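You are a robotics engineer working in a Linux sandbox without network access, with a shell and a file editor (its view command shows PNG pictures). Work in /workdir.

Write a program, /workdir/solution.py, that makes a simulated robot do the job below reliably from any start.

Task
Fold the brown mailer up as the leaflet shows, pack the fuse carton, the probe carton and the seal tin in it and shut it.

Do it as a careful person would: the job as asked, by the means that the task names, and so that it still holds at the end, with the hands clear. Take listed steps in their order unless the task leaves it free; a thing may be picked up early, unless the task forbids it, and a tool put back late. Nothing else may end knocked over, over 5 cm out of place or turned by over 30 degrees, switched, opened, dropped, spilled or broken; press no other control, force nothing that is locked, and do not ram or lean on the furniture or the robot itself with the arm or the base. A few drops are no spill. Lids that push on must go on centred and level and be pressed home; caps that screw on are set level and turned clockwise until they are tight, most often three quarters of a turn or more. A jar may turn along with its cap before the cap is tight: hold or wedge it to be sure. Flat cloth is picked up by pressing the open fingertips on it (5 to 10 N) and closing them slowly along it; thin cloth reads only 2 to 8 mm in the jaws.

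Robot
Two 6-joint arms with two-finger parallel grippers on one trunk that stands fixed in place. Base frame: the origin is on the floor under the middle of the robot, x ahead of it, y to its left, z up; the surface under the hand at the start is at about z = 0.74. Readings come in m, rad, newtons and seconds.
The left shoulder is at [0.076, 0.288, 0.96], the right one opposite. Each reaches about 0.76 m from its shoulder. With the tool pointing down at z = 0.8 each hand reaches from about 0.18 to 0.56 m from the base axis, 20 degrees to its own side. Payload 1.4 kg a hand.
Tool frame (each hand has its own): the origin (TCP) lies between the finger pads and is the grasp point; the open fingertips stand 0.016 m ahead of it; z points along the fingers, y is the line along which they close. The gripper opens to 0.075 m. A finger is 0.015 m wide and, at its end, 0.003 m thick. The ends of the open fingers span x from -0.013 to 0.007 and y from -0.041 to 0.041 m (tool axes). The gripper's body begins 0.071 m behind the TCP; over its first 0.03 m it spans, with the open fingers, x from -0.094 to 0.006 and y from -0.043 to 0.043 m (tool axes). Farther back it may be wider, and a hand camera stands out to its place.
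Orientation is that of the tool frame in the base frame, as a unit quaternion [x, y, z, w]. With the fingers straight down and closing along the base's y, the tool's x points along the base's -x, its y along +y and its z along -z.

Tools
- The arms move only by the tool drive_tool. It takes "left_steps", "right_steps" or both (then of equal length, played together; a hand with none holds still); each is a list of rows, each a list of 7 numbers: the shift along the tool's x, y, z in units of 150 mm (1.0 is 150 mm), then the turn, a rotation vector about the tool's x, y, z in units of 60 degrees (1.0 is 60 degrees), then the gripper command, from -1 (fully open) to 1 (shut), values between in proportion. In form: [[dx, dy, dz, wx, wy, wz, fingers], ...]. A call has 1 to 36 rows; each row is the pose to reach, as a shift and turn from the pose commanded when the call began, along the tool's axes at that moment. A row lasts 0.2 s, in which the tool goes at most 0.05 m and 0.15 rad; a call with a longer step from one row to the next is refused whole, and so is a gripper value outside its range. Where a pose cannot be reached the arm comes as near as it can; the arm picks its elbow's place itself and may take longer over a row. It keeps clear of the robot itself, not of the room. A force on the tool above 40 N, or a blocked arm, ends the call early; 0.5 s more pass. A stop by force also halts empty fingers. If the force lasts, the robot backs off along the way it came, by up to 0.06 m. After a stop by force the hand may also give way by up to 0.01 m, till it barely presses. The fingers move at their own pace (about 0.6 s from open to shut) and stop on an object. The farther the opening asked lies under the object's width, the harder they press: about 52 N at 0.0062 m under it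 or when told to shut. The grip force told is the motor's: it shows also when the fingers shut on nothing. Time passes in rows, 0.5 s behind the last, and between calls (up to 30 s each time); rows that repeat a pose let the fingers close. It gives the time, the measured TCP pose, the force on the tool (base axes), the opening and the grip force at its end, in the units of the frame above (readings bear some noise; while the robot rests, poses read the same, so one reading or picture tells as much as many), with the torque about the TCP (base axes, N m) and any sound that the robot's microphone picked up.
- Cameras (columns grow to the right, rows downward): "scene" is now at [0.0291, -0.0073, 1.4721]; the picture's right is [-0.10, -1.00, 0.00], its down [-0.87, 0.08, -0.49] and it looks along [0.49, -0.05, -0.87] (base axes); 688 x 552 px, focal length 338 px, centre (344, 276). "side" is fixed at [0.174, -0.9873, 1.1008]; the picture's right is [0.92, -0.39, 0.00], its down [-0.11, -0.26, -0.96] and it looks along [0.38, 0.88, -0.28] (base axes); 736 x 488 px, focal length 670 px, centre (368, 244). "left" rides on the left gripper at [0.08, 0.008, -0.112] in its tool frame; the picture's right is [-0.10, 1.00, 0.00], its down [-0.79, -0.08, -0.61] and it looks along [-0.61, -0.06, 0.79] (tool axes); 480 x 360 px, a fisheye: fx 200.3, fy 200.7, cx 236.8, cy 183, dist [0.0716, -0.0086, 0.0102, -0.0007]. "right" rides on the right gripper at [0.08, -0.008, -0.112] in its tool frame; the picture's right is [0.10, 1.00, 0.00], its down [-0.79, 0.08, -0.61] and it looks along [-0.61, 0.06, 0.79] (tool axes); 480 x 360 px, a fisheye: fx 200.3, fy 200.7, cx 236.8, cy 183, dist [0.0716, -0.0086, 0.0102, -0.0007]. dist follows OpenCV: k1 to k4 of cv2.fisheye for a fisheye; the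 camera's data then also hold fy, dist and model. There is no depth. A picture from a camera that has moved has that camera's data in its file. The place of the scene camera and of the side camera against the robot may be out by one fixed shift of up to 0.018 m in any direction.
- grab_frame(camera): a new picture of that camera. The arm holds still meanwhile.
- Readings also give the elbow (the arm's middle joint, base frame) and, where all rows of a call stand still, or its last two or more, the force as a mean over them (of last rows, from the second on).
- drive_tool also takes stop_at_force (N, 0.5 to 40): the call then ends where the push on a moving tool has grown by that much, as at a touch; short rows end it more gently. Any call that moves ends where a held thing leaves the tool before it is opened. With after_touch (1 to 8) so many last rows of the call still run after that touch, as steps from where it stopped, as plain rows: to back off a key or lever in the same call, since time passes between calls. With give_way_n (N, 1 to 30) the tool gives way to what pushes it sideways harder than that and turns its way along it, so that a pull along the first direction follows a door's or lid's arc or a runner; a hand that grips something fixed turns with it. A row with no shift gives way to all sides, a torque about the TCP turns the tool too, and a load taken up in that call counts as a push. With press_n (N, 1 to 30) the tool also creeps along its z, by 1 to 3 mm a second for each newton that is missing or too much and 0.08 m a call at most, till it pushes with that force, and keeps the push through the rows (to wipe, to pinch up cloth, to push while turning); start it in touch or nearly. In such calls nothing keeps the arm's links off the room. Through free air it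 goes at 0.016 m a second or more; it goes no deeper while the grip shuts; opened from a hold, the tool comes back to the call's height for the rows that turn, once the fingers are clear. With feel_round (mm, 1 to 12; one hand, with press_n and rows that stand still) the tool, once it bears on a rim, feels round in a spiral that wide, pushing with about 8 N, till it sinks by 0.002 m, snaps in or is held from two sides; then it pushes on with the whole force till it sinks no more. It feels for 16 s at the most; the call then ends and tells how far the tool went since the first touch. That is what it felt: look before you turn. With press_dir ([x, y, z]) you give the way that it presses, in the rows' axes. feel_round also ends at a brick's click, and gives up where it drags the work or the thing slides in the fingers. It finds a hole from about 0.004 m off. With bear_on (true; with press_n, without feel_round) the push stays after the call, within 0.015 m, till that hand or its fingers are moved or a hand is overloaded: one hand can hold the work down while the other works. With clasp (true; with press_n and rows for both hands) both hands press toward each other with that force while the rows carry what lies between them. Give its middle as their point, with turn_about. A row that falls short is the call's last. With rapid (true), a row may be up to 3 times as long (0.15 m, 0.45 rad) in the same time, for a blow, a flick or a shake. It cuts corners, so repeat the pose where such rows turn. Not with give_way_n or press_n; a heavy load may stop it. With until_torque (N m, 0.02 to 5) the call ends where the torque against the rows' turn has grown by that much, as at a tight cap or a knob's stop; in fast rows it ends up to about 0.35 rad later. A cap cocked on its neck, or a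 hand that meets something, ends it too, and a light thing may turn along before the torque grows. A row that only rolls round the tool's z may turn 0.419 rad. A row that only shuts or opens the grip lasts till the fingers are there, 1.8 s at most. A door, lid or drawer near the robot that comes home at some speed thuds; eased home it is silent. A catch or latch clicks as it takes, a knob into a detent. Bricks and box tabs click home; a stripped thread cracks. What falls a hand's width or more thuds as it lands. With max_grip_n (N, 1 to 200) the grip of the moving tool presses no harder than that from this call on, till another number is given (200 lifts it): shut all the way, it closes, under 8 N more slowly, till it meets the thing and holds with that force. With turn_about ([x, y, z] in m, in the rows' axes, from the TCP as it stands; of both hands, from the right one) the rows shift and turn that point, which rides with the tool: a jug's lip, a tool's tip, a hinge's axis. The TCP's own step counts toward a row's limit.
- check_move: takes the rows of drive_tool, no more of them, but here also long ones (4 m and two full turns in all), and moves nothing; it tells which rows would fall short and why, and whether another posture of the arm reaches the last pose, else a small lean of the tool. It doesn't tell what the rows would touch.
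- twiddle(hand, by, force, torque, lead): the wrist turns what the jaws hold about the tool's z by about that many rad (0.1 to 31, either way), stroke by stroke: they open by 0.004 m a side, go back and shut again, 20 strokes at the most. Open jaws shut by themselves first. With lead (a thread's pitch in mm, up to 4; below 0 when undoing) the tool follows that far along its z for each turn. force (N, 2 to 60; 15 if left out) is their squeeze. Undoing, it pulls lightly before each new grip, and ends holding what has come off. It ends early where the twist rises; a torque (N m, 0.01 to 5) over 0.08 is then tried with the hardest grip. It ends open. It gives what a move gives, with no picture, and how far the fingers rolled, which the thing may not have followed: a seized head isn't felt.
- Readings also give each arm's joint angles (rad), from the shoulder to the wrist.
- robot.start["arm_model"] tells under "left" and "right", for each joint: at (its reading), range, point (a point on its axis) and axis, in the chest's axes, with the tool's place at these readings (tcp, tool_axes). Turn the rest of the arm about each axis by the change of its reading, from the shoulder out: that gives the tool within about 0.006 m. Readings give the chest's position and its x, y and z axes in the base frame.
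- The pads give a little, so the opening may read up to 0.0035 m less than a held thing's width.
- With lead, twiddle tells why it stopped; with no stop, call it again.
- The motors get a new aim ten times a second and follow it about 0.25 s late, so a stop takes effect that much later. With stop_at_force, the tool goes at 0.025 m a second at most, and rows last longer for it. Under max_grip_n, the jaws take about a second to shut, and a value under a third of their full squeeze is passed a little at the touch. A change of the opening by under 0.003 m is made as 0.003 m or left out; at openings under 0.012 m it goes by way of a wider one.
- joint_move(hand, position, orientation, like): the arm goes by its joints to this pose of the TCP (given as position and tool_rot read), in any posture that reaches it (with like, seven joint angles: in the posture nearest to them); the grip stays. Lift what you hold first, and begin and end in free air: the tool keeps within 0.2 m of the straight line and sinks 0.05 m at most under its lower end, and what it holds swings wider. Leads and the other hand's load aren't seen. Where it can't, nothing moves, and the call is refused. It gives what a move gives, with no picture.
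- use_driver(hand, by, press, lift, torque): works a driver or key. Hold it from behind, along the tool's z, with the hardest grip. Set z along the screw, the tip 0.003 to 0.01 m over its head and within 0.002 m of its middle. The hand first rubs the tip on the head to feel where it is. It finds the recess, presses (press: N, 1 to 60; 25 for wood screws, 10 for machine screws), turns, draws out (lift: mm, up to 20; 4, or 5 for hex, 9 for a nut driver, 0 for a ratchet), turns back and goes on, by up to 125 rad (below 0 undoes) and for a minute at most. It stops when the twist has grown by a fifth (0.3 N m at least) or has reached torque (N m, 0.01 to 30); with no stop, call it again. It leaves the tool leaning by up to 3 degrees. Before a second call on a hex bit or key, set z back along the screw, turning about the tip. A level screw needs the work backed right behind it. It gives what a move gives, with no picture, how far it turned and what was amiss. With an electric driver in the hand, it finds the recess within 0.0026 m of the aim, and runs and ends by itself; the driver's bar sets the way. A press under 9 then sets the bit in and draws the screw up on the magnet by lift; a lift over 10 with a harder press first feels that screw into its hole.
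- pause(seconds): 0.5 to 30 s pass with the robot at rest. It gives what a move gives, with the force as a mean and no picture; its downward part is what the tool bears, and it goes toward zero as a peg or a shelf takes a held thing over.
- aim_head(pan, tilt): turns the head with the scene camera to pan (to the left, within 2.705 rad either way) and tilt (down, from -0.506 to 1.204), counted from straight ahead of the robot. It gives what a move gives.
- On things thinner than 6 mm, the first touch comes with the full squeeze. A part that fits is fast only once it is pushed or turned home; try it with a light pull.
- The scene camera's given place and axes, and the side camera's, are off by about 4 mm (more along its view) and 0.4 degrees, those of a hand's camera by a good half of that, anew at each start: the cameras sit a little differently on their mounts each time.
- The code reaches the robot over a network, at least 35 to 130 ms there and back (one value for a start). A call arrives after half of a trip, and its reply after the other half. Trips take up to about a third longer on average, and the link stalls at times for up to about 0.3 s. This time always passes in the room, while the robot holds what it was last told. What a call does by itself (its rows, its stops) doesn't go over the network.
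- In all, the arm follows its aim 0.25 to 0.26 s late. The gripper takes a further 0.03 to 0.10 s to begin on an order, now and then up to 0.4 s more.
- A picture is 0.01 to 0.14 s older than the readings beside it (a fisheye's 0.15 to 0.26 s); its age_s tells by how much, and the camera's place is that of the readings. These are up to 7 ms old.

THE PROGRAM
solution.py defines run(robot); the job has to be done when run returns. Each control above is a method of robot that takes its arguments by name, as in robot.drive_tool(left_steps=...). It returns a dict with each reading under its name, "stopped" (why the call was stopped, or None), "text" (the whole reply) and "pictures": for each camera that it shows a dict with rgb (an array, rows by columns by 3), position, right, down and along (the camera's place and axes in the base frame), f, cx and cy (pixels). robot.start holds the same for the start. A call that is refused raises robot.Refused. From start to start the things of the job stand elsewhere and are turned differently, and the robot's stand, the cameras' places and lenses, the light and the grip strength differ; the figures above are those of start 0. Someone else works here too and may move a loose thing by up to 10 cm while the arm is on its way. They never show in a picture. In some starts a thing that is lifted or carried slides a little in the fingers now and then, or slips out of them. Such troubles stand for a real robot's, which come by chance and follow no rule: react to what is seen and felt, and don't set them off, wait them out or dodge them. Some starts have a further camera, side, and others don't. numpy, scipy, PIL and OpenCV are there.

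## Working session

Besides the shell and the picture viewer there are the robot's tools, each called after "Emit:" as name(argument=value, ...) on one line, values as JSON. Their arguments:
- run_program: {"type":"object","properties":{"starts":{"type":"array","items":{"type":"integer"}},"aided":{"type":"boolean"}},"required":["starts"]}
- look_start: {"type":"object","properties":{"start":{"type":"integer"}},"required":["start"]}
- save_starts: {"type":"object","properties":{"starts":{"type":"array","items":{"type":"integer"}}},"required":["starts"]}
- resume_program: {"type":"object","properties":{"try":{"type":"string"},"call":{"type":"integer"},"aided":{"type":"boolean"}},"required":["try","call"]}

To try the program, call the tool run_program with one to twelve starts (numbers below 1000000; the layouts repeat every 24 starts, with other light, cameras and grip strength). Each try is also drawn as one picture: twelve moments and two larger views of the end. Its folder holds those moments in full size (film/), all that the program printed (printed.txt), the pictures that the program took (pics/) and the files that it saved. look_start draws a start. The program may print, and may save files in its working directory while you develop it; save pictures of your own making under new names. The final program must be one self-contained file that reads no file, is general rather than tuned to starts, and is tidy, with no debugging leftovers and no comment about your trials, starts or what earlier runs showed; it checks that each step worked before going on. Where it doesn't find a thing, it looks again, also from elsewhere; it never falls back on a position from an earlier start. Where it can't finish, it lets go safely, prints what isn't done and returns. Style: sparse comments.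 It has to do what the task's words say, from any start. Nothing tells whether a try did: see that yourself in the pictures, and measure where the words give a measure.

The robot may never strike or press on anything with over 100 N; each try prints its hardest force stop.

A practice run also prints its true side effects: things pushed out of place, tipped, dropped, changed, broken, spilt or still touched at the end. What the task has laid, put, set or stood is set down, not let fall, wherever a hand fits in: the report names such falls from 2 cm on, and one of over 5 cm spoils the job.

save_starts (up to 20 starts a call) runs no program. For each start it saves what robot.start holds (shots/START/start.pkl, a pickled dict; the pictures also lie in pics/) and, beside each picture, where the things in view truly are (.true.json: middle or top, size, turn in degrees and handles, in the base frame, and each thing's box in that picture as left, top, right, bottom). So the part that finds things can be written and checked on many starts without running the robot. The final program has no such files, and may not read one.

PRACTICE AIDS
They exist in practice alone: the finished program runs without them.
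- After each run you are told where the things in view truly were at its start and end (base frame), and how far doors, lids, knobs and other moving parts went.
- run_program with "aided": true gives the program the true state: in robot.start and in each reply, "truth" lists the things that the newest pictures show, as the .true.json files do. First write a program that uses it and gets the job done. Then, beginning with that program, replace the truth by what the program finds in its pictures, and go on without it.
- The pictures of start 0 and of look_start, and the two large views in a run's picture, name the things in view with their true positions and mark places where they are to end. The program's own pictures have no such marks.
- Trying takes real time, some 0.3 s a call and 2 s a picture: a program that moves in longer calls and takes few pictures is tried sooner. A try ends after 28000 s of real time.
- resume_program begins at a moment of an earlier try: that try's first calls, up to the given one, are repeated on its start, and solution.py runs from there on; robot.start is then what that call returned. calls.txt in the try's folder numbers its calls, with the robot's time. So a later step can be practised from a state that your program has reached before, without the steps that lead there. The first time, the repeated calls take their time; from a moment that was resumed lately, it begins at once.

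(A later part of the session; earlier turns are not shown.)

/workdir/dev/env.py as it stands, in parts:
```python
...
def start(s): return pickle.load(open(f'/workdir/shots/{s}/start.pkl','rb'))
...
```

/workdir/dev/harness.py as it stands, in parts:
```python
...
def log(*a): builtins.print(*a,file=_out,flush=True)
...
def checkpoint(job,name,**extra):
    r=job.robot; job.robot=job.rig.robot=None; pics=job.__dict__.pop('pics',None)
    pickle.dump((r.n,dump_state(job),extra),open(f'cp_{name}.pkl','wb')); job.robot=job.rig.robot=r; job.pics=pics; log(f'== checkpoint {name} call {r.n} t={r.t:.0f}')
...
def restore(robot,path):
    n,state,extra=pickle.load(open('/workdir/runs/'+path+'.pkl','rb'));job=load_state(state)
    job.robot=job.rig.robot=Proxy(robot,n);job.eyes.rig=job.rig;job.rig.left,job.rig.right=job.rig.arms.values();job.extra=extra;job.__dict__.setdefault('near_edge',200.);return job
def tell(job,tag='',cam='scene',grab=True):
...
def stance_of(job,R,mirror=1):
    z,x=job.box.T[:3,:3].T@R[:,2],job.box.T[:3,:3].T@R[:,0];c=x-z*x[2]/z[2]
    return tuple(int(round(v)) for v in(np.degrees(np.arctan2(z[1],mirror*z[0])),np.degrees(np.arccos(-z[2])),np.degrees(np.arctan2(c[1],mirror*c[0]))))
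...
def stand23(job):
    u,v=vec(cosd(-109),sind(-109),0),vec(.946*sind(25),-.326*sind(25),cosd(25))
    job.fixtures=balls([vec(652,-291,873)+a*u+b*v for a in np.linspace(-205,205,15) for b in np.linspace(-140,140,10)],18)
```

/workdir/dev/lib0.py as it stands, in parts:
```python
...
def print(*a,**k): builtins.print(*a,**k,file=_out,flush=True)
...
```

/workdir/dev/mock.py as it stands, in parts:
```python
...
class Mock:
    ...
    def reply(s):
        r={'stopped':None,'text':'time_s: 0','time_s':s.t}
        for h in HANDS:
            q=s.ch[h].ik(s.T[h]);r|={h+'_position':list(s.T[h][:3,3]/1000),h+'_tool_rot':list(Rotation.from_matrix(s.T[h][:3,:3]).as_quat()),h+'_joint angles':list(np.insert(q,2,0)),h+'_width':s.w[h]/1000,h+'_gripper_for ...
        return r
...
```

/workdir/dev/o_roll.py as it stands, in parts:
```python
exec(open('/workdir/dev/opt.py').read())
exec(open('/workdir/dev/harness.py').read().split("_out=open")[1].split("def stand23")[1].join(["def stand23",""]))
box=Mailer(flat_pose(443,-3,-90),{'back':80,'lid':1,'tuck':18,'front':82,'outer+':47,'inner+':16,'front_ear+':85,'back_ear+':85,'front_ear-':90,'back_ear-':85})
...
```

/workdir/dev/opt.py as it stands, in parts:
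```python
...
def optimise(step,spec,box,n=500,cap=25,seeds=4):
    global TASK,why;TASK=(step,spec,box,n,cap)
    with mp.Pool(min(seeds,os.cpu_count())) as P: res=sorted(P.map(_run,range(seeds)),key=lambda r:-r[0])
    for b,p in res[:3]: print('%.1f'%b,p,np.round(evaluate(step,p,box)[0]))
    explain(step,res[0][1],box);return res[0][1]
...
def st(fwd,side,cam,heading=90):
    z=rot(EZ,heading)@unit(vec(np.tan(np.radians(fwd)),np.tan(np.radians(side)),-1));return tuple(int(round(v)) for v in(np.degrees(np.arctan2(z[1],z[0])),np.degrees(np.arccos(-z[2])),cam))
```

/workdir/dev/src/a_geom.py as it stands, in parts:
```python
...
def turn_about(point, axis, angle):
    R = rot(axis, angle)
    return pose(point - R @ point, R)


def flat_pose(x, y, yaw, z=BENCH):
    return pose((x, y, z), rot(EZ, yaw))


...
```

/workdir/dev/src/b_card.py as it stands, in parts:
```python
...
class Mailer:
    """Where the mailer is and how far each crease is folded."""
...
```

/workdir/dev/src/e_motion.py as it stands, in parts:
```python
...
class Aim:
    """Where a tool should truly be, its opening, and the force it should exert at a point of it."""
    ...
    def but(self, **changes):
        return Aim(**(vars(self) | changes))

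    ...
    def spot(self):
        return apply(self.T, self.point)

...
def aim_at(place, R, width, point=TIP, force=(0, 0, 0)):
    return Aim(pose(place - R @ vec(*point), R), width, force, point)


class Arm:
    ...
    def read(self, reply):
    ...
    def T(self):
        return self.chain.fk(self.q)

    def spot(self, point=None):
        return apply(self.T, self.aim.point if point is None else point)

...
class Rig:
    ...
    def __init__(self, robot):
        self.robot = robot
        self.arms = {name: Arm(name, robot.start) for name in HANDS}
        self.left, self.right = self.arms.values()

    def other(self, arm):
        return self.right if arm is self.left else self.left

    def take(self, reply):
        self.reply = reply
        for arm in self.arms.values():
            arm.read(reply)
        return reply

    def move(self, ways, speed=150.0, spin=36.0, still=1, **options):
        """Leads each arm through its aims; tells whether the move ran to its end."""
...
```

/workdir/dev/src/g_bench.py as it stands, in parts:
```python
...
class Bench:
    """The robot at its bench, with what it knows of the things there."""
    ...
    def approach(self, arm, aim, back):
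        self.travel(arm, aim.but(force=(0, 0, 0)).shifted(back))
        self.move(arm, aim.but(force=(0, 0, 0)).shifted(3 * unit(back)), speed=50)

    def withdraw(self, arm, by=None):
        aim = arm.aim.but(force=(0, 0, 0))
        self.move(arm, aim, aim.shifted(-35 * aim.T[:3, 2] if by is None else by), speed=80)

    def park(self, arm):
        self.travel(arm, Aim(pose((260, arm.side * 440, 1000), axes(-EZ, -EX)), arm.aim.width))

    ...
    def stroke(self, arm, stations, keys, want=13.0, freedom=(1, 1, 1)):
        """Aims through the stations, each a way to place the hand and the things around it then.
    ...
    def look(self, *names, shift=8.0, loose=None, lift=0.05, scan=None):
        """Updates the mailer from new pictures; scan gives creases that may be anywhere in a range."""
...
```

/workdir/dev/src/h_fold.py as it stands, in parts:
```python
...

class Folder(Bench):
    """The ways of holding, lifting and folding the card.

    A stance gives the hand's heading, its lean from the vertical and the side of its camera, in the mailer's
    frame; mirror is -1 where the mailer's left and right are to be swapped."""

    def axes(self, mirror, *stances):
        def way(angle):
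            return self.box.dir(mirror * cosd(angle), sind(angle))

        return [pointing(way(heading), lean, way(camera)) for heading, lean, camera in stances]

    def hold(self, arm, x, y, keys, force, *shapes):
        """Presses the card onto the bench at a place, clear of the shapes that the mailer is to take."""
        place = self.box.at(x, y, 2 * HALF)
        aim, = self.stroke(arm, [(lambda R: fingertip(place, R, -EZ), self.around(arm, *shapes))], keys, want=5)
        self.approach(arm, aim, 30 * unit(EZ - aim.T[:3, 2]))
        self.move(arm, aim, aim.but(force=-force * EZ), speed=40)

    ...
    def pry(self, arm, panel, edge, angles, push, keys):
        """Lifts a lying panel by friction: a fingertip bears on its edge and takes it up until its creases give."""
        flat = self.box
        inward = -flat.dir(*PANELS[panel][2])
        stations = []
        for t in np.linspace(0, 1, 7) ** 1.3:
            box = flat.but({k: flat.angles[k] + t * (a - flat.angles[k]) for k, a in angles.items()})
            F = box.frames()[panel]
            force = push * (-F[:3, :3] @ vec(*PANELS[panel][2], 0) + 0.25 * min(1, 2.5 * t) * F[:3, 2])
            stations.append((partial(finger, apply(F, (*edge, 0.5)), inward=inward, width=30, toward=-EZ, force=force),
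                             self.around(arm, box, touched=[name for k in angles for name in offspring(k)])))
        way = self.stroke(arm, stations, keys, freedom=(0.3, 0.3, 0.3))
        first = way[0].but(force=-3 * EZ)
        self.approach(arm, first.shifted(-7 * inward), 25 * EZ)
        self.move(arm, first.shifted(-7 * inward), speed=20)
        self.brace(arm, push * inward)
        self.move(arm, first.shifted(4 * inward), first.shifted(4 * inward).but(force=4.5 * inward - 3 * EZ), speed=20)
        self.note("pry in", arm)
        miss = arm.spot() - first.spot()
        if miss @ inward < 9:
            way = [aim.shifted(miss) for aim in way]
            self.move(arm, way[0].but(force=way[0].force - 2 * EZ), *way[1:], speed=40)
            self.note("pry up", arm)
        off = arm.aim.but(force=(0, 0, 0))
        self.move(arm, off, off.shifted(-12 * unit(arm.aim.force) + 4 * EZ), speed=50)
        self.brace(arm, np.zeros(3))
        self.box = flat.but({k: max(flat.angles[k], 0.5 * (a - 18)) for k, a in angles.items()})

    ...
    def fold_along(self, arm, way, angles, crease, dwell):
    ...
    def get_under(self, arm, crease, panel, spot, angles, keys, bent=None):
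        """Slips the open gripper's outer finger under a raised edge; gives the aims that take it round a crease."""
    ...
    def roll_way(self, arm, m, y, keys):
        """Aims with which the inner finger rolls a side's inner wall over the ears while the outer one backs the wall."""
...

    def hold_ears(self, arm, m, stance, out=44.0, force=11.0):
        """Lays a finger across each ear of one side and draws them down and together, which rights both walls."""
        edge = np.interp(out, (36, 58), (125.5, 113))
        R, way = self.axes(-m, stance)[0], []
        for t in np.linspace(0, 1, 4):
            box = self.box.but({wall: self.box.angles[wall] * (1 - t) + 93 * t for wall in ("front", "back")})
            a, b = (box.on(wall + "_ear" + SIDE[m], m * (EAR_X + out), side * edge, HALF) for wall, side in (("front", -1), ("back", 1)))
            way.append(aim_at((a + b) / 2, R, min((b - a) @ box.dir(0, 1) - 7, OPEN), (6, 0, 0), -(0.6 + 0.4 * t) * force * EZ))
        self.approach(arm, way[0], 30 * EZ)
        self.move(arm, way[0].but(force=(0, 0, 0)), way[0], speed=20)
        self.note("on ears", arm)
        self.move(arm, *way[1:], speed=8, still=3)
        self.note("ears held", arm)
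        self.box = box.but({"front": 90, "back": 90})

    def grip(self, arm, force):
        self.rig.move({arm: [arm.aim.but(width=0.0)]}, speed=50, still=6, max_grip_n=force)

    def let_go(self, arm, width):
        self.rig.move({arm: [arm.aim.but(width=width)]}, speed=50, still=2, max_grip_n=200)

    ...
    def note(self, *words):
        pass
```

```bash
cd /workdir/dev; cat src/d_vision.py env.py
```

```text
class Picture:
    """A camera picture with its lens, its place and a map of how brown each pixel is."""

    def __init__(self, name, data, cast=None):
        self.name, self.rgb = name, np.asarray(data["rgb"])
        R = Rotation.from_matrix(np.column_stack([data["right"], data["down"], data["along"]])).as_matrix()
        self.T = pose(np.array(data["position"]) * 1000, R)
        self.f = vec(data["f"], data.get("fy", data["f"]))
        self.centre = vec(data["cx"], data["cy"]) - 0.5
        self.dist = np.array(data["dist"]) if data.get("model") == "fisheye" else None
        self.size = self.rgb.shape[:2]
        self.cast = self.colour_cast() if cast is None else cast
        self.colour = cv2.GaussianBlur(self.rgb.astype(np.float32), (0, 0), 0.7) / self.cast
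        r, g, b = self.colour.transpose(2, 0, 1)
        self.warmth = np.log((r + 8) / (b + 8))
        self.brown = r - b
        self.card = (self.warmth > 0.2) & (self.warmth < 0.95) & (self.brown > 24) & (g > b) & (r > g)
        self.hidden = np.zeros(self.size, np.uint8)
        self.spread = np.diag(vec(0.8, 0.8, 0.8, 0.003, 0.003, 0.003) ** 2)

    def colour_cast(self):
        px = cv2.blur(self.rgb.astype(np.float32), (5, 5))[::3, ::3].reshape(-1, 3)
        px = px[(px.min(1) > 25) & (px.max(1) < 245)]
        tint = np.log(px / px[:, 1:2])
        cold = tint[:, 0] - tint[:, 2] <= np.percentile(tint[:, 0] - tint[:, 2], 70)
        middle = np.median(tint[cold], axis=0)
        for _ in range(8):
            apart = np.linalg.norm(tint - middle, axis=1)
            middle = tint[apart < apart.min() + 0.09].mean(0)
        return np.exp(middle).astype(np.float32)

    def bend(self, theta):
        k, t2 = self.dist, theta ** 2
        return theta * (1 + t2 * (k[0] + t2 * (k[1] + t2 * (k[2] + t2 * k[3]))))

    def project(self, P):
        C = (np.asarray(P, float) - self.T[:3, 3]) @ self.T[:3, :3]
        if self.dist is None:
            return self.centre + self.f * C[..., :2] / np.maximum(C[..., 2:], 20)
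        r = np.linalg.norm(C[..., :2], axis=-1, keepdims=True) + 1e-9
        theta = np.arctan2(r, C[..., 2:])
        return self.centre + self.f * C[..., :2] / r * (self.bend(np.minimum(theta, 1.45)) + np.maximum(theta - 1.45, 0))

    def on_plane(self, uv, z):
        xy = (np.asarray(uv, float) - self.centre) / self.f
        if self.dist is not None:
            r = np.linalg.norm(xy, axis=-1, keepdims=True) + 1e-9
            theta = r.copy()
            for _ in range(12):
                theta -= 0.7 * (self.bend(theta) - r)
            xy = xy / r * np.tan(np.minimum(theta, 1.5))
        ray = np.concatenate([xy, np.ones_like(xy[..., :1])], -1) @ self.T[:3, :3].T
        return self.T[:3, 3] + ray * (z - self.T[2, 3]) / ray[..., 2:]

    def sample(self, image, uv, outside=0):
        uv = np.asarray(uv, np.float32)
        flat = uv if uv.ndim == 3 else uv[:, None]
        out = cv2.remap(image, flat, None, cv2.INTER_LINEAR, borderValue=outside)
        return out if uv.ndim == 3 else out[:, 0]

    def fill(self, mask, uv, value=1):
        cv2.fillPoly(mask, [np.round(np.clip(uv, -3000, 3000) * 8).astype(np.int32)], value, shift=3)

    def hide(self, pieces, margin):
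        mask = np.zeros(self.size, np.uint8)
        for piece in pieces:
            P = edge_points(piece, 3)
            C = (P - self.T[:3, 3]) @ self.T[:3, :3]
            P = P[C[:, 2] > 0.1 * np.linalg.norm(C, axis=1)]
            if len(P) > 2:
                self.fill(mask, cv2.convexHull(self.project(P).astype(np.float32))[:, 0])
        self.hidden |= cv2.dilate(mask, cv2.getStructuringElement(cv2.MORPH_ELLIPSE, (2 * margin + 1,) * 2))

    def in_view(self, uv):
        ok = self.sample(self.hidden.astype(np.float32), uv, outside=1) < 0.01
        if self.dist is not None:
            ok &= np.linalg.norm((uv - self.centre) / self.f, axis=-1) < 1.12
        return ok


def draw_mailer(pic, frames):
    mask = np.zeros(pic.size, np.uint8)
    for name, F in frames.items():
        pic.fill(mask, pic.project(apply(F, RIMS[name][1])))
    return mask


def mismatch(pics, box):
    """The number of pixels in which the pictures and the model disagree."""
    frames = box.frames()
    return sum(np.count_nonzero(((draw_mailer(pic, frames) > 0) != pic.card) & (pic.hidden == 0)) for pic in pics)


def outline_points(pic, frames):
    """Points of the mailer's silhouette in a picture: place, panel, pixel and outward direction."""
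    P, ahead, beyond, panel = [], [], [], []
    for i, (name, F) in enumerate(frames.items()):
        rim = RIMS[name][0]
        p, t, n = apply(F, rim[:, :3]), rim[:, 3:6] @ F[:3, :3].T, rim[:, 6:] @ F[:3, :3].T
        sight = p - pic.T[:3, 3]
        normal = np.cross(sight, t)
        normal *= np.sign(np.sum(normal * n, axis=1, keepdims=True))
        normal /= np.linalg.norm(normal, axis=1, keepdims=True) + 1e-9
        p = p + HALF * np.sign(normal @ F[:3, 2])[:, None] * F[:3, 2]
        P.append(p)
        ahead.append(p + t)
        beyond.append(p + normal)
        panel.append(np.full(len(p), i))
    P, panel = np.vstack(P), np.concatenate(panel)
    uv = pic.project(P)
    t = pic.project(np.vstack(ahead)) - uv
    length = np.linalg.norm(t, axis=1) + 1e-9
    n = t[:, ::-1] * (1, -1) / length[:, None]
    n *= np.sign(np.sum(n * (pic.project(np.vstack(beyond)) - uv), axis=1, keepdims=True))
    mask = draw_mailer(pic, frames).astype(np.float32)
    ok = (pic.sample(mask, uv + 2 * n) < 0.3) & (pic.sample(mask, uv + 4.5 * n) < 0.3)
    ok &= pic.in_view(uv) & pic.in_view(uv + 3 * n) & pic.in_view(uv - 3 * n)
    return P[ok], panel[ok], uv[ok], n[ok], np.minimum(length[ok] * 5 / 3, 1.0)


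def find_edges(pic, uv, n, reach):
    """How far along n, in pixels, the card really ends; NaN where no edge shows."""
    s = np.arange(-reach - 3, reach + 3.1, 0.5)
    where = uv[:, None] + s[None, :, None] * n[:, None]
    profile = pic.sample(pic.brown, where)
    inside, outside = profile[:, :-12], profile[:, 12:]
    slope = profile[:, 4:-8] - profile[:, 8:-4]
    good = (inside > 22) & (outside < 0.55 * inside) & (slope > 5) & pic.in_view(where)[:, 12:]
    score = np.where(good, np.minimum(slope / np.maximum(inside, 1), 1), 0) * np.exp(-0.5 * (s[6:-6] / reach) ** 2)
    k = np.clip(score.argmax(1), 2, score.shape[1] - 3)
    rows, near = np.arange(len(k))[:, None], k[:, None] + np.arange(-2, 3)
    w = np.maximum(slope[rows, near] - 0.5 * slope[rows, near].max(1, keepdims=True), 0) + 1e-9
    return np.where(score.max(1) > 0, (s[6:-6][near] * w).sum(1) / w.sum(1), np.nan)


def twisted(T, twist, centre):
    R = expm(twist[3:])
    return pose(centre + twist[:3] - R @ centre, R) @ T


def fit_mailer(pics, guess, shift=5.0, loose=None, lift=0.05, reach=(10, 7, 5, 3, 3, 2), spread=None):
    """Moves the model, its loose creases and the cameras until the silhouettes agree.

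    shift is how far the mailer may have slid, loose tells by crease how far it may have turned.
    The result carries how sure each angle is and which share of each panel's rim was met."""
    loose = loose or {}
    names, order = list(loose), list(PANELS)
    m = 6 + len(names)
    sigma = np.r_[shift, shift, lift, lift / 80, lift / 80, shift / 120, np.radians([loose[k] for k in names])]
    prior = np.zeros((m + 6 * len(pics),) * 2)
    prior[:m, :m] = np.diag(sigma ** -2.0)
    prior[m:, m:] = np.linalg.inv(block_diag(*[pic.spread for pic in pics]) if spread is None else spread)
    moved = np.array([[k in lineage(panel) for k in names] for panel in order], float).reshape(len(order), -1)
    starts = [pic.T.copy() for pic in pics]
    x, box = np.zeros(len(prior)), guess.but()
    for r in reach:
        frames = box.frames()
        H, g = prior.copy(), -prior @ x
        met, seen = np.zeros(len(order)), np.zeros(len(order))
        for i, pic in enumerate(pics):
            P, panel, uv, n, weight = outline_points(pic, frames)
            pic.match = 0.0
            if not len(P):
                continue
            d = find_edges(pic, uv, n, r)
            found = np.isfinite(d)
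            d = np.where(found, d, 0)
            grad = np.column_stack([np.sum((pic.project(P + e) - uv) * n, axis=1) for e in np.eye(3)])
            J = np.zeros((len(P), len(x)))
            J[:, :3], J[:, 3:6] = grad, np.cross(P - box.T[:3, 3], grad)
            for j, k in enumerate(names):
                point, axis = crease_line(k)
                F = frames[k]
                J[:, 6 + j] = moved[panel, j] * (np.cross(P - apply(F, point), grad) @ (F[:3, :3] @ axis))
            J[:, m + 6 * i:m + 6 * i + 6] = -np.hstack([grad, np.cross(P - pic.T[:3, 3], grad)])
            w = found * weight / (1 + (d / (0.35 * r)) ** 2) ** 2 / (0.4 + 0.25 * r) ** 2
            H += J.T @ (J * w[:, None])
            g += J.T @ (w * d)
            pic.match = np.sum(weight * (found & (np.abs(d) < 1.5))) / max(weight.sum(), 1)
            np.add.at(seen, panel, weight)
            np.add.at(met, panel, weight * (found & (np.abs(d) < 1.5)))
        x += np.linalg.solve(H, g)
        box = guess.but({k: guess.angles[k] + np.degrees(x[6 + j]) for j, k in enumerate(names)},
                        twisted(guess.T, x[:6], guess.T[:3, 3]))
        for i, pic in enumerate(pics):
            pic.T = twisted(starts[i], x[m + 6 * i:m + 6 * i + 6], starts[i][:3, 3])
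    cov = np.linalg.inv(H)
    box.camera_shift, box.camera_cov = x[m:], cov[m:, m:]
    box.doubt = {k: np.degrees(np.sqrt(cov[6 + j, 6 + j])) for j, k in enumerate(names)}
    box.met, box.seen = dict(zip(order, met)), dict(zip(order, seen))
    box.match = met.sum() / max(seen.sum(), 1)
    return box
import sys,glob,pickle,json,os,time
for _f in sorted(glob.glob('/workdir/dev/src/*.py')): exec(compile(open(_f).read(),_f,'exec'))
np.set_printoptions(precision=1,suppress=True,linewidth=200)
def start(s): return pickle.load(open(f'/workdir/shots/{s}/start.pkl','rb'))
def truth(s):
    T={}
    for f in glob.glob(f'/workdir/shots/{s}/pics/*.true.json'):
        for t in json.load(open(f))['things']: T[t['name']]=t
    return T
SHORT={'front wall':'front','back wall':'back','lid':'lid','tuck flap':'tuck'}
for _s,_t in(('right','+'),('left','-')):
    for _a,_b in(('front ear','front_ear'),('back ear','back_ear'),('lid wing','wing'),('outer wall','outer'),('wall top','top'),('inner wall','inner')): SHORT[_s+' '+_a]=_b+_t
def true_box(things):
    if isinstance(things,list): things={t['name']:t for t in things}
    b=things['brown mailer'];parts={SHORT[n[13:]]:t for n,t in things.items() if n[13:] in SHORT}
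    M=Mailer(np.eye(4),{k:t['now'] for k,t in parts.items()});F=M.frames()
    A=[vec(0,0,1.5)];B=[np.array(b['centre'])*1000]
    for k,t in parts.items():
        if all(a in parts for a in lineage(k)[:-1]) or not any(abs(t['now'])>1 for t in parts.values()):
            pt=crease_line(k)[0].copy()
            if 'ear' in k: pt[1]=96.2*(1 if 'back' in k else -1)
            if 'wing' in k: pt[1]=187.9
            A.append(apply(F[k],pt));B.append(np.array(t['pivot'])*1000)
    A=np.array(A)[:,:2];B=np.array(B)[:,:2];a,c=A-A.mean(0),B-B.mean(0)
    yaw=np.degrees(np.arctan2(np.sum(a[:,0]*c[:,1]-a[:,1]*c[:,0]),np.sum(a*c))) if len(A)>3 else b['yaw']
    t=B.mean(0)-rot(EZ,yaw)[:2,:2]@A.mean(0);M.T=flat_pose(*t,yaw);M.known=set(parts);M.tilt=b['tilt'];return M
def overlay(pic,box,k=2,full=False):
    im=cv2.resize((255*(pic.rgb/255)**.75).astype('u1'),None,fx=k,fy=k,interpolation=cv2.INTER_CUBIC)
    cs,_=cv2.findContours(cv2.resize(pic.hidden,None,fx=k,fy=k,interpolation=0),cv2.RETR_LIST,cv2.CHAIN_APPROX_SIMPLE);cv2.drawContours(im,cs,-1,(0,160,255),1)
    if box is None: return im
    if full:
        for n,F in box.frames().items(): cv2.polylines(im,[np.round((pic.project(apply(F,RIMS[n][1]))+.5)*k-.5).astype(np.int32)],True,(255,255,0),1)
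    P,pa,uv,n,w=outline_points(pic,box.frames())
    if len(P):
        d=find_edges(pic,uv,n,2)
        for p,e in zip(uv,d): cv2.circle(im,tuple(np.round((p+.5)*k-.5).astype(int)),1,(0,255,0) if abs(e)<1.5 else (255,0,0),-1)
    return im
def show(ims,cols=3,name='m'):
    h=max(i.shape[0] for i in ims);w=max(i.shape[1] for i in ims);W=np.zeros((h*((len(ims)+cols-1)//cols),w*cols,3),'u1')
    for i,im in enumerate(ims): W[i//cols*h:i//cols*h+im.shape[0],i%cols*w:i%cols*w+im.shape[1]]=im
    cv2.imwrite(f'/workdir/pics/{name}.png',W[...,::-1])
def read_pose(r,h): return pose(np.array(r[h+'_position'])*1000,Rotation.from_quat(r[h+'_tool_rot']).as_matrix())
```

```bash
cd /workdir/dev; python3 - <<'E'
s=open('src/h_fold.py').read()
new='''    def tilt_jaws(self, arm, m, outward, down, **options):
        """Tilts the jaws that straddle a side wall; turning them outward takes the inner wall down, back lifts it."""
        here = Aim(arm.T, arm.aim.width)
        across = here.T[:3, 1] * np.sign(here.T[:3, 1] @ self.box.dir(m, 0))
        turn = turn_about(here.spot(), self.box.dir(0, -m), outward - np.degrees(np.arcsin(across[2])))
        self.move(arm, here.but(force=-down * EZ), here.but(T=turn @ here.T, force=-down * EZ), speed=30, still=2, **options)
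        self.note(f"tilted {np.degrees(np.arcsin(across[2])):.0f} to {outward}", arm)

    def roll_in(self, arm, m, keys):
        """Rolls a side's inner wall over the ears, eases its tabs over the floor and leaves them in their slots."""
        way = self.roll_way(arm, m, -8, keys)
        self.approach(arm, way[0], self.box.dir(m * 25, 0, 10))
        self.move(arm, *way, speed=40, still=3)
        self.note("rolled", arm)
        for _ in range(3):
            self.grip(arm, 25)
            self.tilt_jaws(arm, m, 2, 2)
            if arm.width < 11:
                break
            self.let_go(arm, arm.width + 14)
            self.tilt_jaws(arm, m, 14, 0)
        self.tilt_jaws(arm, m, 17, 10, max_grip_n=12)
        self.move(arm, Aim(arm.T, 0.0))
        self.let_go(arm, 44.0)
        self.withdraw(arm, -60 * arm.aim.T[:3, 2])
        self.box = self.box.but(rolled(m))

    def press_home(self, arm, m, stance, force):
        """Presses on a side wall's top with the fingers' edge; tells whether the tabs clicked."""
        aim = aim_at(self.box.at(m * 91, 0, WALL + 4), self.axes(m, stance)[0], 12.0, (6, 0, 2))
        self.approach(arm, aim, 30 * EZ)
        self.move(arm, aim, aim.but(force=-force * EZ), speed=30, still=2)
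        self.note("pressed", arm)
        self.withdraw(arm, 45 * EZ)

    def hold_ears('''
s=s.replace("    def hold_ears(",new)
s=s.replace('''class Folder(Bench):''','''def rolled(m):
    return {name + SIDE[m]: 90.0 for name in ("outer", "top", "inner", "front_ear", "back_ear")}


class Folder(Bench):''')
open('src/h_fold.py','w').write(s)
s=open('src/e_motion.py').read()
s=s.replace('''        self.left, self.right = self.arms.values()

''','''        self.left, self.right = self.arms.values()
        self.clicks = 0

''').replace('''        self.reply = reply
''','''        self.clicks += sum(line.count("click") for line in reply["text"].splitlines() if line.startswith("heard"))
''')
open('src/e_motion.py','w').write(s)
s=open('harness.py').read()
s=s.replace("job.__dict__.setdefault('near_edge',200.);","job.__dict__.setdefault('near_edge',200.);job.rig.__dict__.setdefault('clicks',0);")
open('harness.py','w').write(s)
E
cd ..; cat > solution.py <<'E'
exec(open('/workdir/dev/harness.py').read())
def run(robot):
    job=restore(robot,'036_start23/cp_side1'); rig=job.rig; L,R=rig.left,rig.right; stand23(job)
    job.box=job.box.but(rolled(1)|dict(front=88,back=88,lid=0))
    m,arm,t=-1,L,'-'
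    job.hold(R,-m*20,0,job.axes(m,(2,40,181)),15,job.box,job.box.but({'outer'+t:100,'inner'+t:80}))
    job.pry(arm,'inner'+t,(m*EDGE_X,0),{'inner'+t:50},9,job.axes(m,(104,21,-90),(79,20,-90)))
    job.withdraw(arm,job.box.dir(m*40,0,10)); job.look('scene',arm.name,scan={'inner'+t:(0,40)},loose={'outer'+t:3})
    angles=np.linspace(job.box.angles['outer'+t],88,10)
    way=job.get_under(arm,'outer'+t,'inner'+t,(m*222,0),angles,job.axes(m,(173,54,-90),(164,50,-93),(150,38,-89)),{'inner'+t:28,'top'+t:8})
    job.fold_along(arm,way,angles,'outer'+t,3)
    job.look('scene',arm.name,loose={'outer'+t:5,'inner'+t:5}); checkpoint(job,'lifted')
    job.roll_in(arm,m,job.axes(m,(156,56,-90),(122,44,-91),(95,33,-89),(68,36,-90))); job.note('rolled in',arm)
    job.press_home(arm,m,(180,62,0),18); log('clicks',rig.clicks)
    job.withdraw(R); job.park(L); job.park(R); job.look(loose=dict(lid=3,tuck=4)); checkpoint(job,'tray')
E
cd dev; DOG=200 timeout 220 python3 mock.py 23 | grep -v "\]     [lr] at" | grep -v " box " | cut -c1-150 | tail -30
```

```text
   stroke right room 5 bend 12 [(178, 40, -1)]
   stroke left room 13 bend 20 [(76, 21, -90), (101, 20, -90)]
[282] pry in l at [-211.4   -2.2   -5.9] off [24.8 -2.2 -6.4] push [-0.2 -0.   0.7] felt [0. 0. 0.] w 30.0
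[288] fit  m=1.00 n=253 [440.1   4.1 740. ] -88.5 | true [431, 51, 741] 2.0 inner-=16~1(0) outer-=-0~1(0)
   stroke left room 13 bend 40 [(7, 54, -90), (16, 50, -87), (30, 38, -91)]
[291] under l at [-222.7   -0.3    5.3] off [ 0.6 -0.3  1.1] push [-0.5 -0.4  0.6] felt [0. 0. 0.] w 36.0
[293] creased l at [-70.9  -7.6 109.3] off [ 3.1 -7.6 -8.2] push [-1.  -0.6  0.5] felt [0. 0. 0.] w 36.0
[299] fit  m=0.99 n=328 [439.8   3.4 740. ] -88.4 | true [431, 51, 741] 2.0 outer-=46~0(0) inner-=17~1(0)
== checkpoint lifted call 299 t=38
   stroke left room 13 bend 3 [(24, 56, -90), (58, 44, -89), (85, 33, -91), (112, 36, -90)]
[302] rolled l at [-90.9  -8.4  29.1] off [-0.1 -0.4 -1.3] push [ 0.1  0.5 -0.9] felt [0. 0. 0.] w 20.3
[305] tilted 18 to 2 l at [-103.4   -8.9   30.3] off [-4.3 -7.9 -6.6] push [-0.2 -0.3  0.4] felt [0. 0. 0.] w 0.0
[307] tilted 2 to 17 l at [-113.9  -40.5   -4.3] off [-10.5 -31.6 -34.6] push [ 0.   0.3 -0.6] felt [0. 0. 0.] w 0.0
[311] rolled in l at [-95.8 -64.1  52.1] off [2.1 1.7 4.4] push [-0.2  0.5 -2. ] felt [0. 0. 0.] w 44.0
[315] pressed l at [-129.5  -51.9   -3.5] off [-38.5 -51.9 -75.5] push [-0.1 -0.2 -0.1] felt [0. 0. 0.] w 12.0
clicks 0
[321] fit  m=0.98 n=199 [438.7   3.2 740. ] -88.5 | true [431, 51, 741] 2.0 lid=-0~1(-0) tuck=22~1(-0)
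== checkpoint tray call 321 t=85
 cpu 5.257343530654907
```

Emit:
resume_program(try="036_start23", call=274, aided=true)

```text
start 23: the program crashed; ended at 662 s after 27 calls; force stops 0; side effects: spares box is still touched; picture: runs/037_start23/film.png
truly, at the start (base frame, m): brown mailer middle [0.431, 0.051, 0.741], turned 2.0 degrees; fuse carton middle [0.232, 0.382, 0.748], turned 14.0 degrees; brown mailer inside top [0.431, 0.055, 0.743], turned 2.0 degrees; probe carton middle [0.26, 0.316, 0.75], turned -177.0 degrees; seal tin middle [0.248, -0.416, 0.748], turned -86.0 degrees; brown mailer left front ear middle [0.311, -0.047, 0.741], turned to -0.0 degrees (shut 90.0, open 0.0); brown mailer left lid wing middle [0.313, 0.237, 0.741], turned to 0.0 degrees (shut 90.0, open 0.0); brown mailer left back ear middle [0.305, 0.141, 0.741], turned to 0.0 degrees (shut 90.0, open 0.0); brown mailer left wall top middle [0.261, 0.046, 0.741], turned to 0.0 degrees (shut 90.0, open 0.0); brown mailer left inner wall middle [0.224, 0.045, 0.741], turned to 0.0 degrees (shut 90.0, open 0.0); brown mailer left outer wall middle [0.298, 0.047, 0.741], turned to 0.0 degrees (shut 90.0, open 0.0); brown mailer lid middle [0.425, 0.24, 0.741], turned to -0.0 degrees (shut 90.0, open 0.0); brown mailer front wall middle [0.433, -0.045, 0.741], turned to 0.0 degrees (shut 90.0, open 0.0); brown mailer back wall middle [0.428, 0.146, 0.741], turned to -0.0 degrees (shut 90.0, open 0.0); brown mailer tuck flap middle [0.423, 0.33, 0.741], turned to -0.0 degrees (shut 90.0, open 0.0); brown mailer right lid wing middle [0.538, 0.244, 0.741], turned to 0.0 degrees (shut 90.0, open 0.0)
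truly, at the end (base frame, m): brown mailer middle [0.445, 0.002, 0.741], turned -89.0 degrees; fuse carton middle [0.232, 0.382, 0.748], turned 14.0 degrees; brown mailer inside top [0.449, 0.002, 0.743], turned -89.0 degrees; probe carton middle [0.26, 0.316, 0.75], turned -177.0 degrees; seal tin middle [0.248, -0.416, 0.748], turned -86.0 degrees; brown mailer right inner wall middle [0.446, -0.09, 0.776], turned to 85.7 degrees (shut 90.0, open 0.0); brown mailer front wall middle [0.382, 0.001, 0.775], turned to 87.9 degrees (shut 90.0, open 0.0); brown mailer back wall middle [0.507, 0.003, 0.776], turned to 87.8 degrees (shut 90.0, open 0.0); brown mailer right outer wall middle [0.446, -0.097, 0.776], turned to 89.6 degrees (shut 90.0, open 0.0); brown mailer right back ear middle [0.481, -0.093, 0.775], turned to 89.5 degrees (shut 90.0, open 0.0); brown mailer right wall top middle [0.446, -0.093, 0.809], turned to 93.7 degrees (shut 90.0, open 0.0); brown mailer left lid wing middle [0.511, 0.115, 0.87], turned to 0.0 degrees (shut 90.0, open 0.0); brown mailer left front ear middle [0.408, 0.093, 0.775], turned to 96.7 degrees (shut 90.0, open 0.0); brown mailer left inner wall middle [0.442, 0.208, 0.744], turned to -0.2 degrees (shut 90.0, open 0.0); brown mailer lid middle [0.512, 0.003, 0.869], turned to -0.7 degrees (shut 90.0, open 0.0); brown mailer left back ear middle [0.479, 0.101, 0.775], turned to 82.5 degrees (shut 90.0, open 0.0)
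truly, parts that move: brown mailer left front ear turns from 90 (shut) to 0 (open) degrees: -0 at the start, -0 to 102 on the way, 96.7 at the end; brown mailer left lid wing turns from 90 (shut) to 0 (open) degrees: 0 at the start, 0 to 0 on the way, 0 at the end; brown mailer left back ear turns from 90 (shut) to 0 (open) degrees: 0 at the start, 0 to 82.7 on the way, 82.5 at the end; brown mailer left wall top turns from 90 (shut) to 0 (open) degrees: 0 at the start, 0 to 3.7 on the way, 3.7 at the end; brown mailer left inner wall turns from 90 (shut) to 0 (open) degrees: 0 at the start, -0.2 to 0.4 on the way, -0.2 at the end; brown mailer left outer wall turns from 90 (shut) to 0 (open) degrees: 0 at the start, 0 to 0.5 on the way, 0 at the end; brown mailer lid turns from 90 (shut) to 0 (open) degrees: -0 at the start, -0.8 to -0 on the way, -0.7 at the end; brown mailer front wall turns from 90 (shut) to 0 (open) degrees: 0 at the start, 0 to 91.2 on the way, 87.9 at the end
Traceback (most recent call last):
  File "solution.py", line 13, in run
    job.roll_in(arm,m,job.axes(m,(156,56,-90),(122,44,-91),(95,33,-89),(68,36,-90))); job.note('rolled in',arm)
    ~~~~~~~~~~~^^^^^^^^^^^^^^^^^^^^^^^^^^^^^^^^^^^^^^^^^^^^^^^^^^^^^^^^^^^^^^^^^^^^^
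  File "/workdir/dev/src/h_fold.py", line 184, in roll_in
    way = self.roll_way(arm, m, -8, keys)
  File "/workdir/dev/src/h_fold.py", line 172, in roll_way
    return self.stroke(arm, stations, keys, freedom=(0.3, 0.5, 0.2))
           ~~~~~~~~~~~^^^^^^^^^^^^^^^^^^^^^^^^^^^^^^^^^^^^^^^^^^^^^^
  File "<string>", line 61, in _logged_stroke
  File "/workdir/dev/src/g_bench.py", line 101, in stroke
    raise Failed(f"the {arm.name} hand has no room")
<run_path>.Failed: the left hand has no room
```

```bash
cd /workdir; cat runs/037_start23/out.txt | grep -v "\]     [lr] at" | cut -c1-200
```

```text
   stroke right room 5 bend 12 [(178, 40, -1)]
   stroke left room 13 bend 20 [(76, 21, -90), (101, 20, -90)]
[282] pry in l at [-235.7   -1.5    0.6] off [ 0.5 -1.5  0.1] push [ 4.4  0.2 -3.3] felt [ 5.6 -1.2 -4. ] w 31.4
[283] pry in box [445, 2, 741] -89.0 0 inner+=86 front=88 back=88 outer+=90 back_ear+=90 top+=94 front_ear-=97 lid=-1
[284] pry up l at [-175.7  -19.5   42.3] off [ 36.8 -18.   -9.9] push [ 0.2  0.6 -0.4] felt [ 0.8 -0.3  0.5] w 28.8
[285] pry up box [445, 2, 741] -89.0 0 inner+=86 front=88 back=88 outer+=90 front_ear-=97 top+=94 back_ear-=82
[290] fit  m=0.91 n=308 [441.2   3.4 740. ] -88.0 | true [445, 2, 741] -89.0 inner-=0~1(0) outer-=1~0(0)
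   stroke left room 13 bend 40 [(7, 54, -90), (16, 50, -87), (30, 38, -91)]
[293] under l at [-238.6   -2.1    2.7] off [-16.3  -2.1  -1.2] push [ 3.9  1.4 -4.2] felt [ 5.4  0.5 -7. ] w 36.6
[294] under box [445, 2, 741] -89.0 0 inner+=86 front=88 back=88 outer+=90 back_ear+=90 top+=94 front_ear-=97 lid=-1 back_ear-=82
[295] creased l at [-71.1  -6.7 113.5] off [ 3.  -6.7 -4. ] push [-0.3 -0.2  0.6] felt [ 0.8 -0.  -0.6] w 36.4
[296] creased box [445, 2, 741] -89.0 0 inner+=86 front=88 back=88 outer+=90 top+=94 front_ear-=97 lid=-1 back_ear-=82 tuck=16
[301] fit  m=0.90 n=377 [440.8   4.3 740. ] -88.2 | true [445, 2, 741] -89.0 outer-=2~1(nan) inner-=1~1(-0)
== checkpoint lifted call 301 t=662
```

```bash
cd /workdir; ls runs/037_start23/pics | grep png; ls runs/027_start23/pics | grep png | head; grep -n "pry" runs/027_start23/out.txt | cut -c1-180; grep -n "pry" runs/026_start23/out.txt runs/025_start23/out.txt runs/023_start23/out.txt | cut -c1-200
```

```text
327_right.png
337_left.png
339_left.png
343_scene.png
344_left.png
348_left.png
350_left.png
354_scene.png
355_left.png
224_scene.png
232_right.png
241_right.png
245_right.png
251_right.png
253_right.png
258_scene.png
259_right.png
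263_right.png
265_right.png
11:[207] pry in r at [237.2  -1.8   0.2] off [ 1.  -1.8 -0.3] push [-4.8  1.1 -4.4] felt [-5.1  0.6 -3.5] w 29.8
13:[208] pry in box [446, -4, 741] -91.0 0 front=82 front_ear-=98 back=76 back_ear-=83 front_ear+=91 back_ear+=83
14:[209] pry up r at [213.6  -1.5  53.4] off [-0.4  0.3  1.5] push [-7.5  0.2 -7.1] felt [-6.7  0.2 -4.6] w 30.2
16:[210] pry up box [446, -4, 741] -91.0 0 inner+=38 top+=13 front=82 front_ear-=98 back=76 back_ear-=83 back_ear+=83 front_ear+=91
18:== checkpoint pryside call 215 t=528
runs/026_start23/out.txt:30:[190] pry in r at [236.   -3.7   0.3] off [-0.2 -3.7 -0.2] push [-4.5  0.8 -4. ] felt [-4.7 -0.3 -3.2] w 31.6
runs/026_start23/out.txt:32:[191] pry in box [446, -4, 741] -91.0 0 back=73 front=70 front_ear-=98 back_ear-=83 front_ear+=95 back_ear+=83
runs/026_start23/out.txt:33:[192] pry up r at [214.9  -3.1  52.3] off [2.1 0.6 0.3] push [-7.9 -0.1 -6.2] felt [-7.3 -0.1 -5.1] w 29.6
runs/026_start23/out.txt:35:[193] pry up box [446, -4, 741] -91.0 0 inner+=36 top+=14 back=73 front=70 front_ear-=98 back_ear-=83 back_ear+=83 front_ear+=95
runs/026_start23/out.txt:37:== checkpoint pryside call 198 t=497
runs/025_start23/out.txt:75:[188] pry in r at [236.9  -1.7   0.1] off [ 0.7 -1.7 -0.4] push [-4.7  0.2 -3.1] felt [-4.9 -0.2 -4.1] w 30.4
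runs/025_start23/out.txt:77:[189] pry in box [495, -3, 741] -79.0 0 back=68 front=52 back_ear-=84 front_ear-=70 back_ear+=83 front_ear+=78
runs/025_start23/out.txt:79:[190] pry up r at [207.1  -1.   57.9] off [-4.2  0.7  0.9] push [-7.9  0.4 -8.2] felt [-7.  -0.5 -6.8] w 30.8
runs/025_start23/out.txt:81:[191] pry up box [495, -3, 741] -79.0 0 inner+=48 top+=10 back=68 front=52 back_ear-=84 front_ear+=78 back_ear+=83 front_ear-=70
runs/025_start23/out.txt:85:== checkpoint pryside call 195 t=472
runs/023_start23/out.txt:8:[57] pry in r at [  23.7 -126.8    0.7] off [-1.3 -1.5  0.2] push [ 0.2  4.8 -3.4] felt [-0.   3.9 -3.4] w 29.6
runs/023_start23/out.txt:10:[58] pry in box [387, -38, 741] 3.0 0 
runs/023_start23/out.txt:11:[59] pry up r at [  24.  -109.2   47.5] off [ 0.3 -9.6 -8.4] push [-0.8  9.7 -4.2] felt [ 1.6 10.5 -3.5] w 30.0
runs/023_start23/out.txt:13:[60] pry up box [387, -38, 741] 3.0 0 front=43
runs/023_start23/out.txt:15:== checkpoint pryfront call 66 t=130
runs/023_start23/out.txt:16:[73] pry in l at [ -1.4 309.3   0.6] off [-1.4  0.3  0.1] push [ 0.1 -4.6 -2.9] felt [ 0.4 -4.2 -3.7] w 31.0
runs/023_start23/out.txt:18:[74] pry in box [387, -38, 742] 3.0 0 
runs/023_start23/out.txt:19:[75] pry up l at [ -1.6 290.5  45. ] off [-0.2  0.  -1.9] push [-0.3 -8.8 -5.8] felt [ 1.  -8.8 -4.1] w 31.4
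runs/023_start23/out.txt:21:[76] pry up box [387, -38, 742] 3.0 0 tuck=45
```

```bash
cd /workdir; python3 - <<'E'
import cv2,numpy as np
a=[cv2.imread(p) for p in('runs/037_start23/pics/337_left.png','runs/037_start23/pics/339_left.png','runs/027_start23/pics/251_right.png','runs/027_start23/pics/253_right.png')]
a=[cv2.resize((255*(i/255)**.7).astype('u1')[60:300,80:400],None,fx=2,fy=2,interpolation=cv2.INTER_CUBIC) for i in a]
cv2.imwrite('pics/m.png',np.vstack([np.hstack(a[:2]),np.hstack(a[2:])]))
E
```

```text
(no output)
```

View /workdir/pics/m.png

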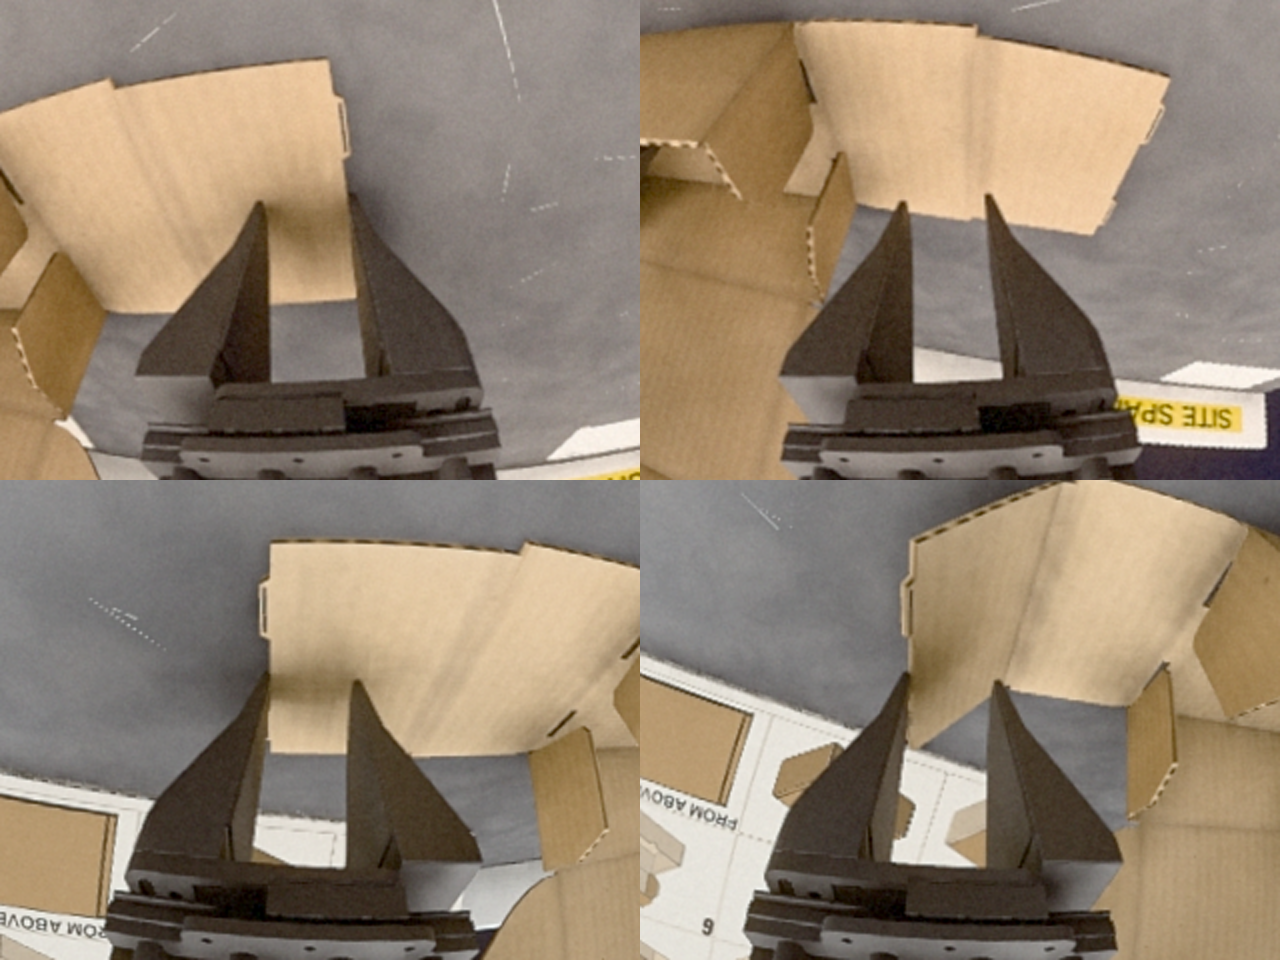

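```bash
cd /workdir/dev; cat > /tmp/t.py <<'E'
import os;os.chdir('/tmp/mock')
exec(open('/workdir/dev/harness.py').read())
class Rb: start=start(23);Refused=Exception
job=restore(Rb,'036_start23/cp_side1');L,R=job.rig.left,job.rig.right;stand23(job)
job.box=job.box.but(rolled(1)|dict(front=88,back=88,lid=0));m=-1
s0=Bench.stroke
def spy(j,arm,st,keys,*a,**k):
    w=s0(j,arm,st,keys,*a,**k)
    for x in (w[0],w[2],w[-1]):
        y=j.box.T[:3,:3].T@x.T[:3,1];print(stance_of(j,x.T[:3,:3],m),'closing axis',np.round(y,2).tolist())
    raise SystemExit
Bench.stroke=spy
job.pry(L,'inner-',(m*EDGE_X,0),{'inner-':50},9,job.axes(m,(104,21,-90),(79,20,-90)))
E
python3 /tmp/t.py
```

```text
(125, 8, -86) closing axis [-0.99, 0.07, -0.08]
(109, 15, -90) closing axis [-1.0, 0.0, -0.08]
(96, 28, -97) closing axis [-0.99, -0.12, -0.12]
```

```bash
cd /workdir/dev; python3 - <<'E'
s=open('src/h_fold.py').read()
s=s.replace("inward=inward, width=30, toward=-EZ","inward=inward, width=45, toward=-EZ").replace("way = self.stroke(arm, stations, keys, freedom=(0.3, 0.3, 0.3))","way = self.stroke(arm, stations, keys, freedom=(0, 0.5, 0))")
open('src/h_fold.py','w').write(s)
E
cat > o_side.py <<'E'
exec(open('/workdir/dev/opt.py').read())
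exec(open('/workdir/dev/harness.py').read().split("_out=open")[1].split("def stand23")[1].join(["def stand23",""]))
box=Mailer(flat_pose(440,0,-90),{'back':88,'lid':1,'tuck':18,'front':88,'front_ear+':85,'back_ear+':85}|rolled(-1))
stand23(job);Arm.spot=lambda arm,p=None:arm.aim.spot()
def side(at,hold,pry,keys,y):
    job.hold(L,*at,job.axes(1,hold),12,job.box,job.box.but({'outer+':90,'top+':45,'inner+':45}))
    job.pry(R,'inner+',(EDGE_X,0),{'inner+':50},10,job.axes(1,*[st(*k,heading=180) for k in pry]))
    job.get_under(R,'outer+','inner+',(222,y),np.linspace(0,88,10),job.axes(1,*[st(*k,heading=180) for k in keys]),{'inner+':28,'top+':8})
p=optimise(side,dict(at=((-15,0),(10,.1),(.5,1)),hold=((2,40,181),(20,10,20),.1),pry=(((9,-15,-90),(0,-25,-90)),((.1,10,.1),(3,10,.1)),.3),y=(0,5,1),keys=(((50,-10,-90),(45,-20,-90),(35,-20,-90)),((4,10,3),(10,10,10),(10,10,10)),.3)),box,400,cap=20,seeds=2)
print([st(*k,heading=180) for k in p['pry']],[st(*k,heading=180) for k in p['keys']])
E
OMP_NUM_THREADS=1 timeout 500 python3 o_side.py
```

```text
5.0 {'at': [-19, 0], 'hold': [18, 35, 178], 'pry': [[9, -24, -90], [0, -30, -90]], 'y': 1, 'keys': [[52, -15, -94], [48, -21, -96], [31, -32, -109]]} [ 6. 13. 10.]
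4.6 {'at': [-7, 0], 'hold': [9, 39, 164], 'pry': [[9, -25, -90], [-3, -32, -90]], 'y': 0, 'keys': [[48, -14, -91], [44, -18, -80], [34, -36, -99]]} [ 5. 14. 10.]
   left [6] worst: joint 5 182 furn 46 partner 390 fixt 251
   right [42 14 14 14 15 13 14] worst: joint 2 158 furn 101 partner 126 fixt 191
   right [18 14 15 15 16 16 16 16 16 10] worst: joint 2 175 furn 139 partner 14 fixt 228
[(110, 25, -90), (90, 30, -90)] [(168, 53, -94), (161, 50, -96), (134, 41, -109)]
```

```bash
cd /workdir; cat > solution.py <<'E'
exec(open('/workdir/dev/harness.py').read())
def run(robot):
    job=restore(robot,'036_start23/cp_side1'); rig=job.rig; L,R=rig.left,rig.right; stand23(job)
    job.box=job.box.but(rolled(1)|dict(front=88,back=88,lid=0))
    m,arm,t=-1,L,'-'
    job.hold(R,-m*15,0,job.axes(m,(12,37,175)),15,job.box,job.box.but({'outer'+t:100,'inner'+t:80}))
    for _ in range(3):
        job.pry(arm,'inner'+t,(m*EDGE_X,0),{'inner'+t:50},9,job.axes(m,(110,25,-90),(90,30,-90)))
        job.withdraw(arm,job.box.dir(m*40,0,10)); job.look('scene',arm.name,scan={'inner'+t:(0,40)},loose={'outer'+t:3})
        if job.box.angles['inner'+t]>8: break
    angles=np.linspace(job.box.angles['outer'+t],88,10)
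    way=job.get_under(arm,'outer'+t,'inner'+t,(m*222,0),angles,job.axes(m,(168,53,-94),(161,50,-96),(134,41,-109)),{'inner'+t:28,'top'+t:8})
    job.fold_along(arm,way,angles,'outer'+t,3)
    job.look('scene',arm.name,loose={'outer'+t:5,'inner'+t:5}); checkpoint(job,'lifted')
    job.roll_in(arm,m,job.axes(m,(156,56,-90),(122,44,-91),(95,33,-89),(68,36,-90))); job.note('rolled in',arm)
    job.press_home(arm,m,(180,62,0),18); log('clicks',rig.clicks)
    job.withdraw(R); job.park(L); job.park(R); job.look(loose=dict(lid=3,tuck=4)); checkpoint(job,'tray')
E
cd dev; DOG=200 timeout 220 python3 mock.py 23 | grep -v "\]     [lr] at" | grep -v " box " | grep -v " at " | cut -c1-150 | tail -30
```

```text
   stroke right room 5 bend 7 [(168, 37, 5)]
[288] fit  m=1.00 n=280 [440.2   4.1 740. ] -88.6 | true [431, 51, 741] 2.0 inner-=17~1(0) outer-=-0~0(0)
   stroke left room 13 bend 15 [(12, 53, -86), (19, 50, -84), (46, 41, -71)]
[299] fit  m=0.96 n=375 [439.9   3.6 740. ] -88.6 | true [431, 51, 741] 2.0 outer-=45~0(0) inner-=20~0(0)
== checkpoint lifted call 299 t=38
   stroke left room 13 bend 3 [(24, 56, -90), (58, 44, -89), (85, 33, -91), (112, 36, -90)]
clicks 0
[321] fit  m=0.98 n=200 [439.    3.4 740. ] -88.7 | true [431, 51, 741] 2.0 lid=-1~1(-0) tuck=22~1(-0)
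== checkpoint tray call 321 t=84
 cpu 6.117046594619751
```

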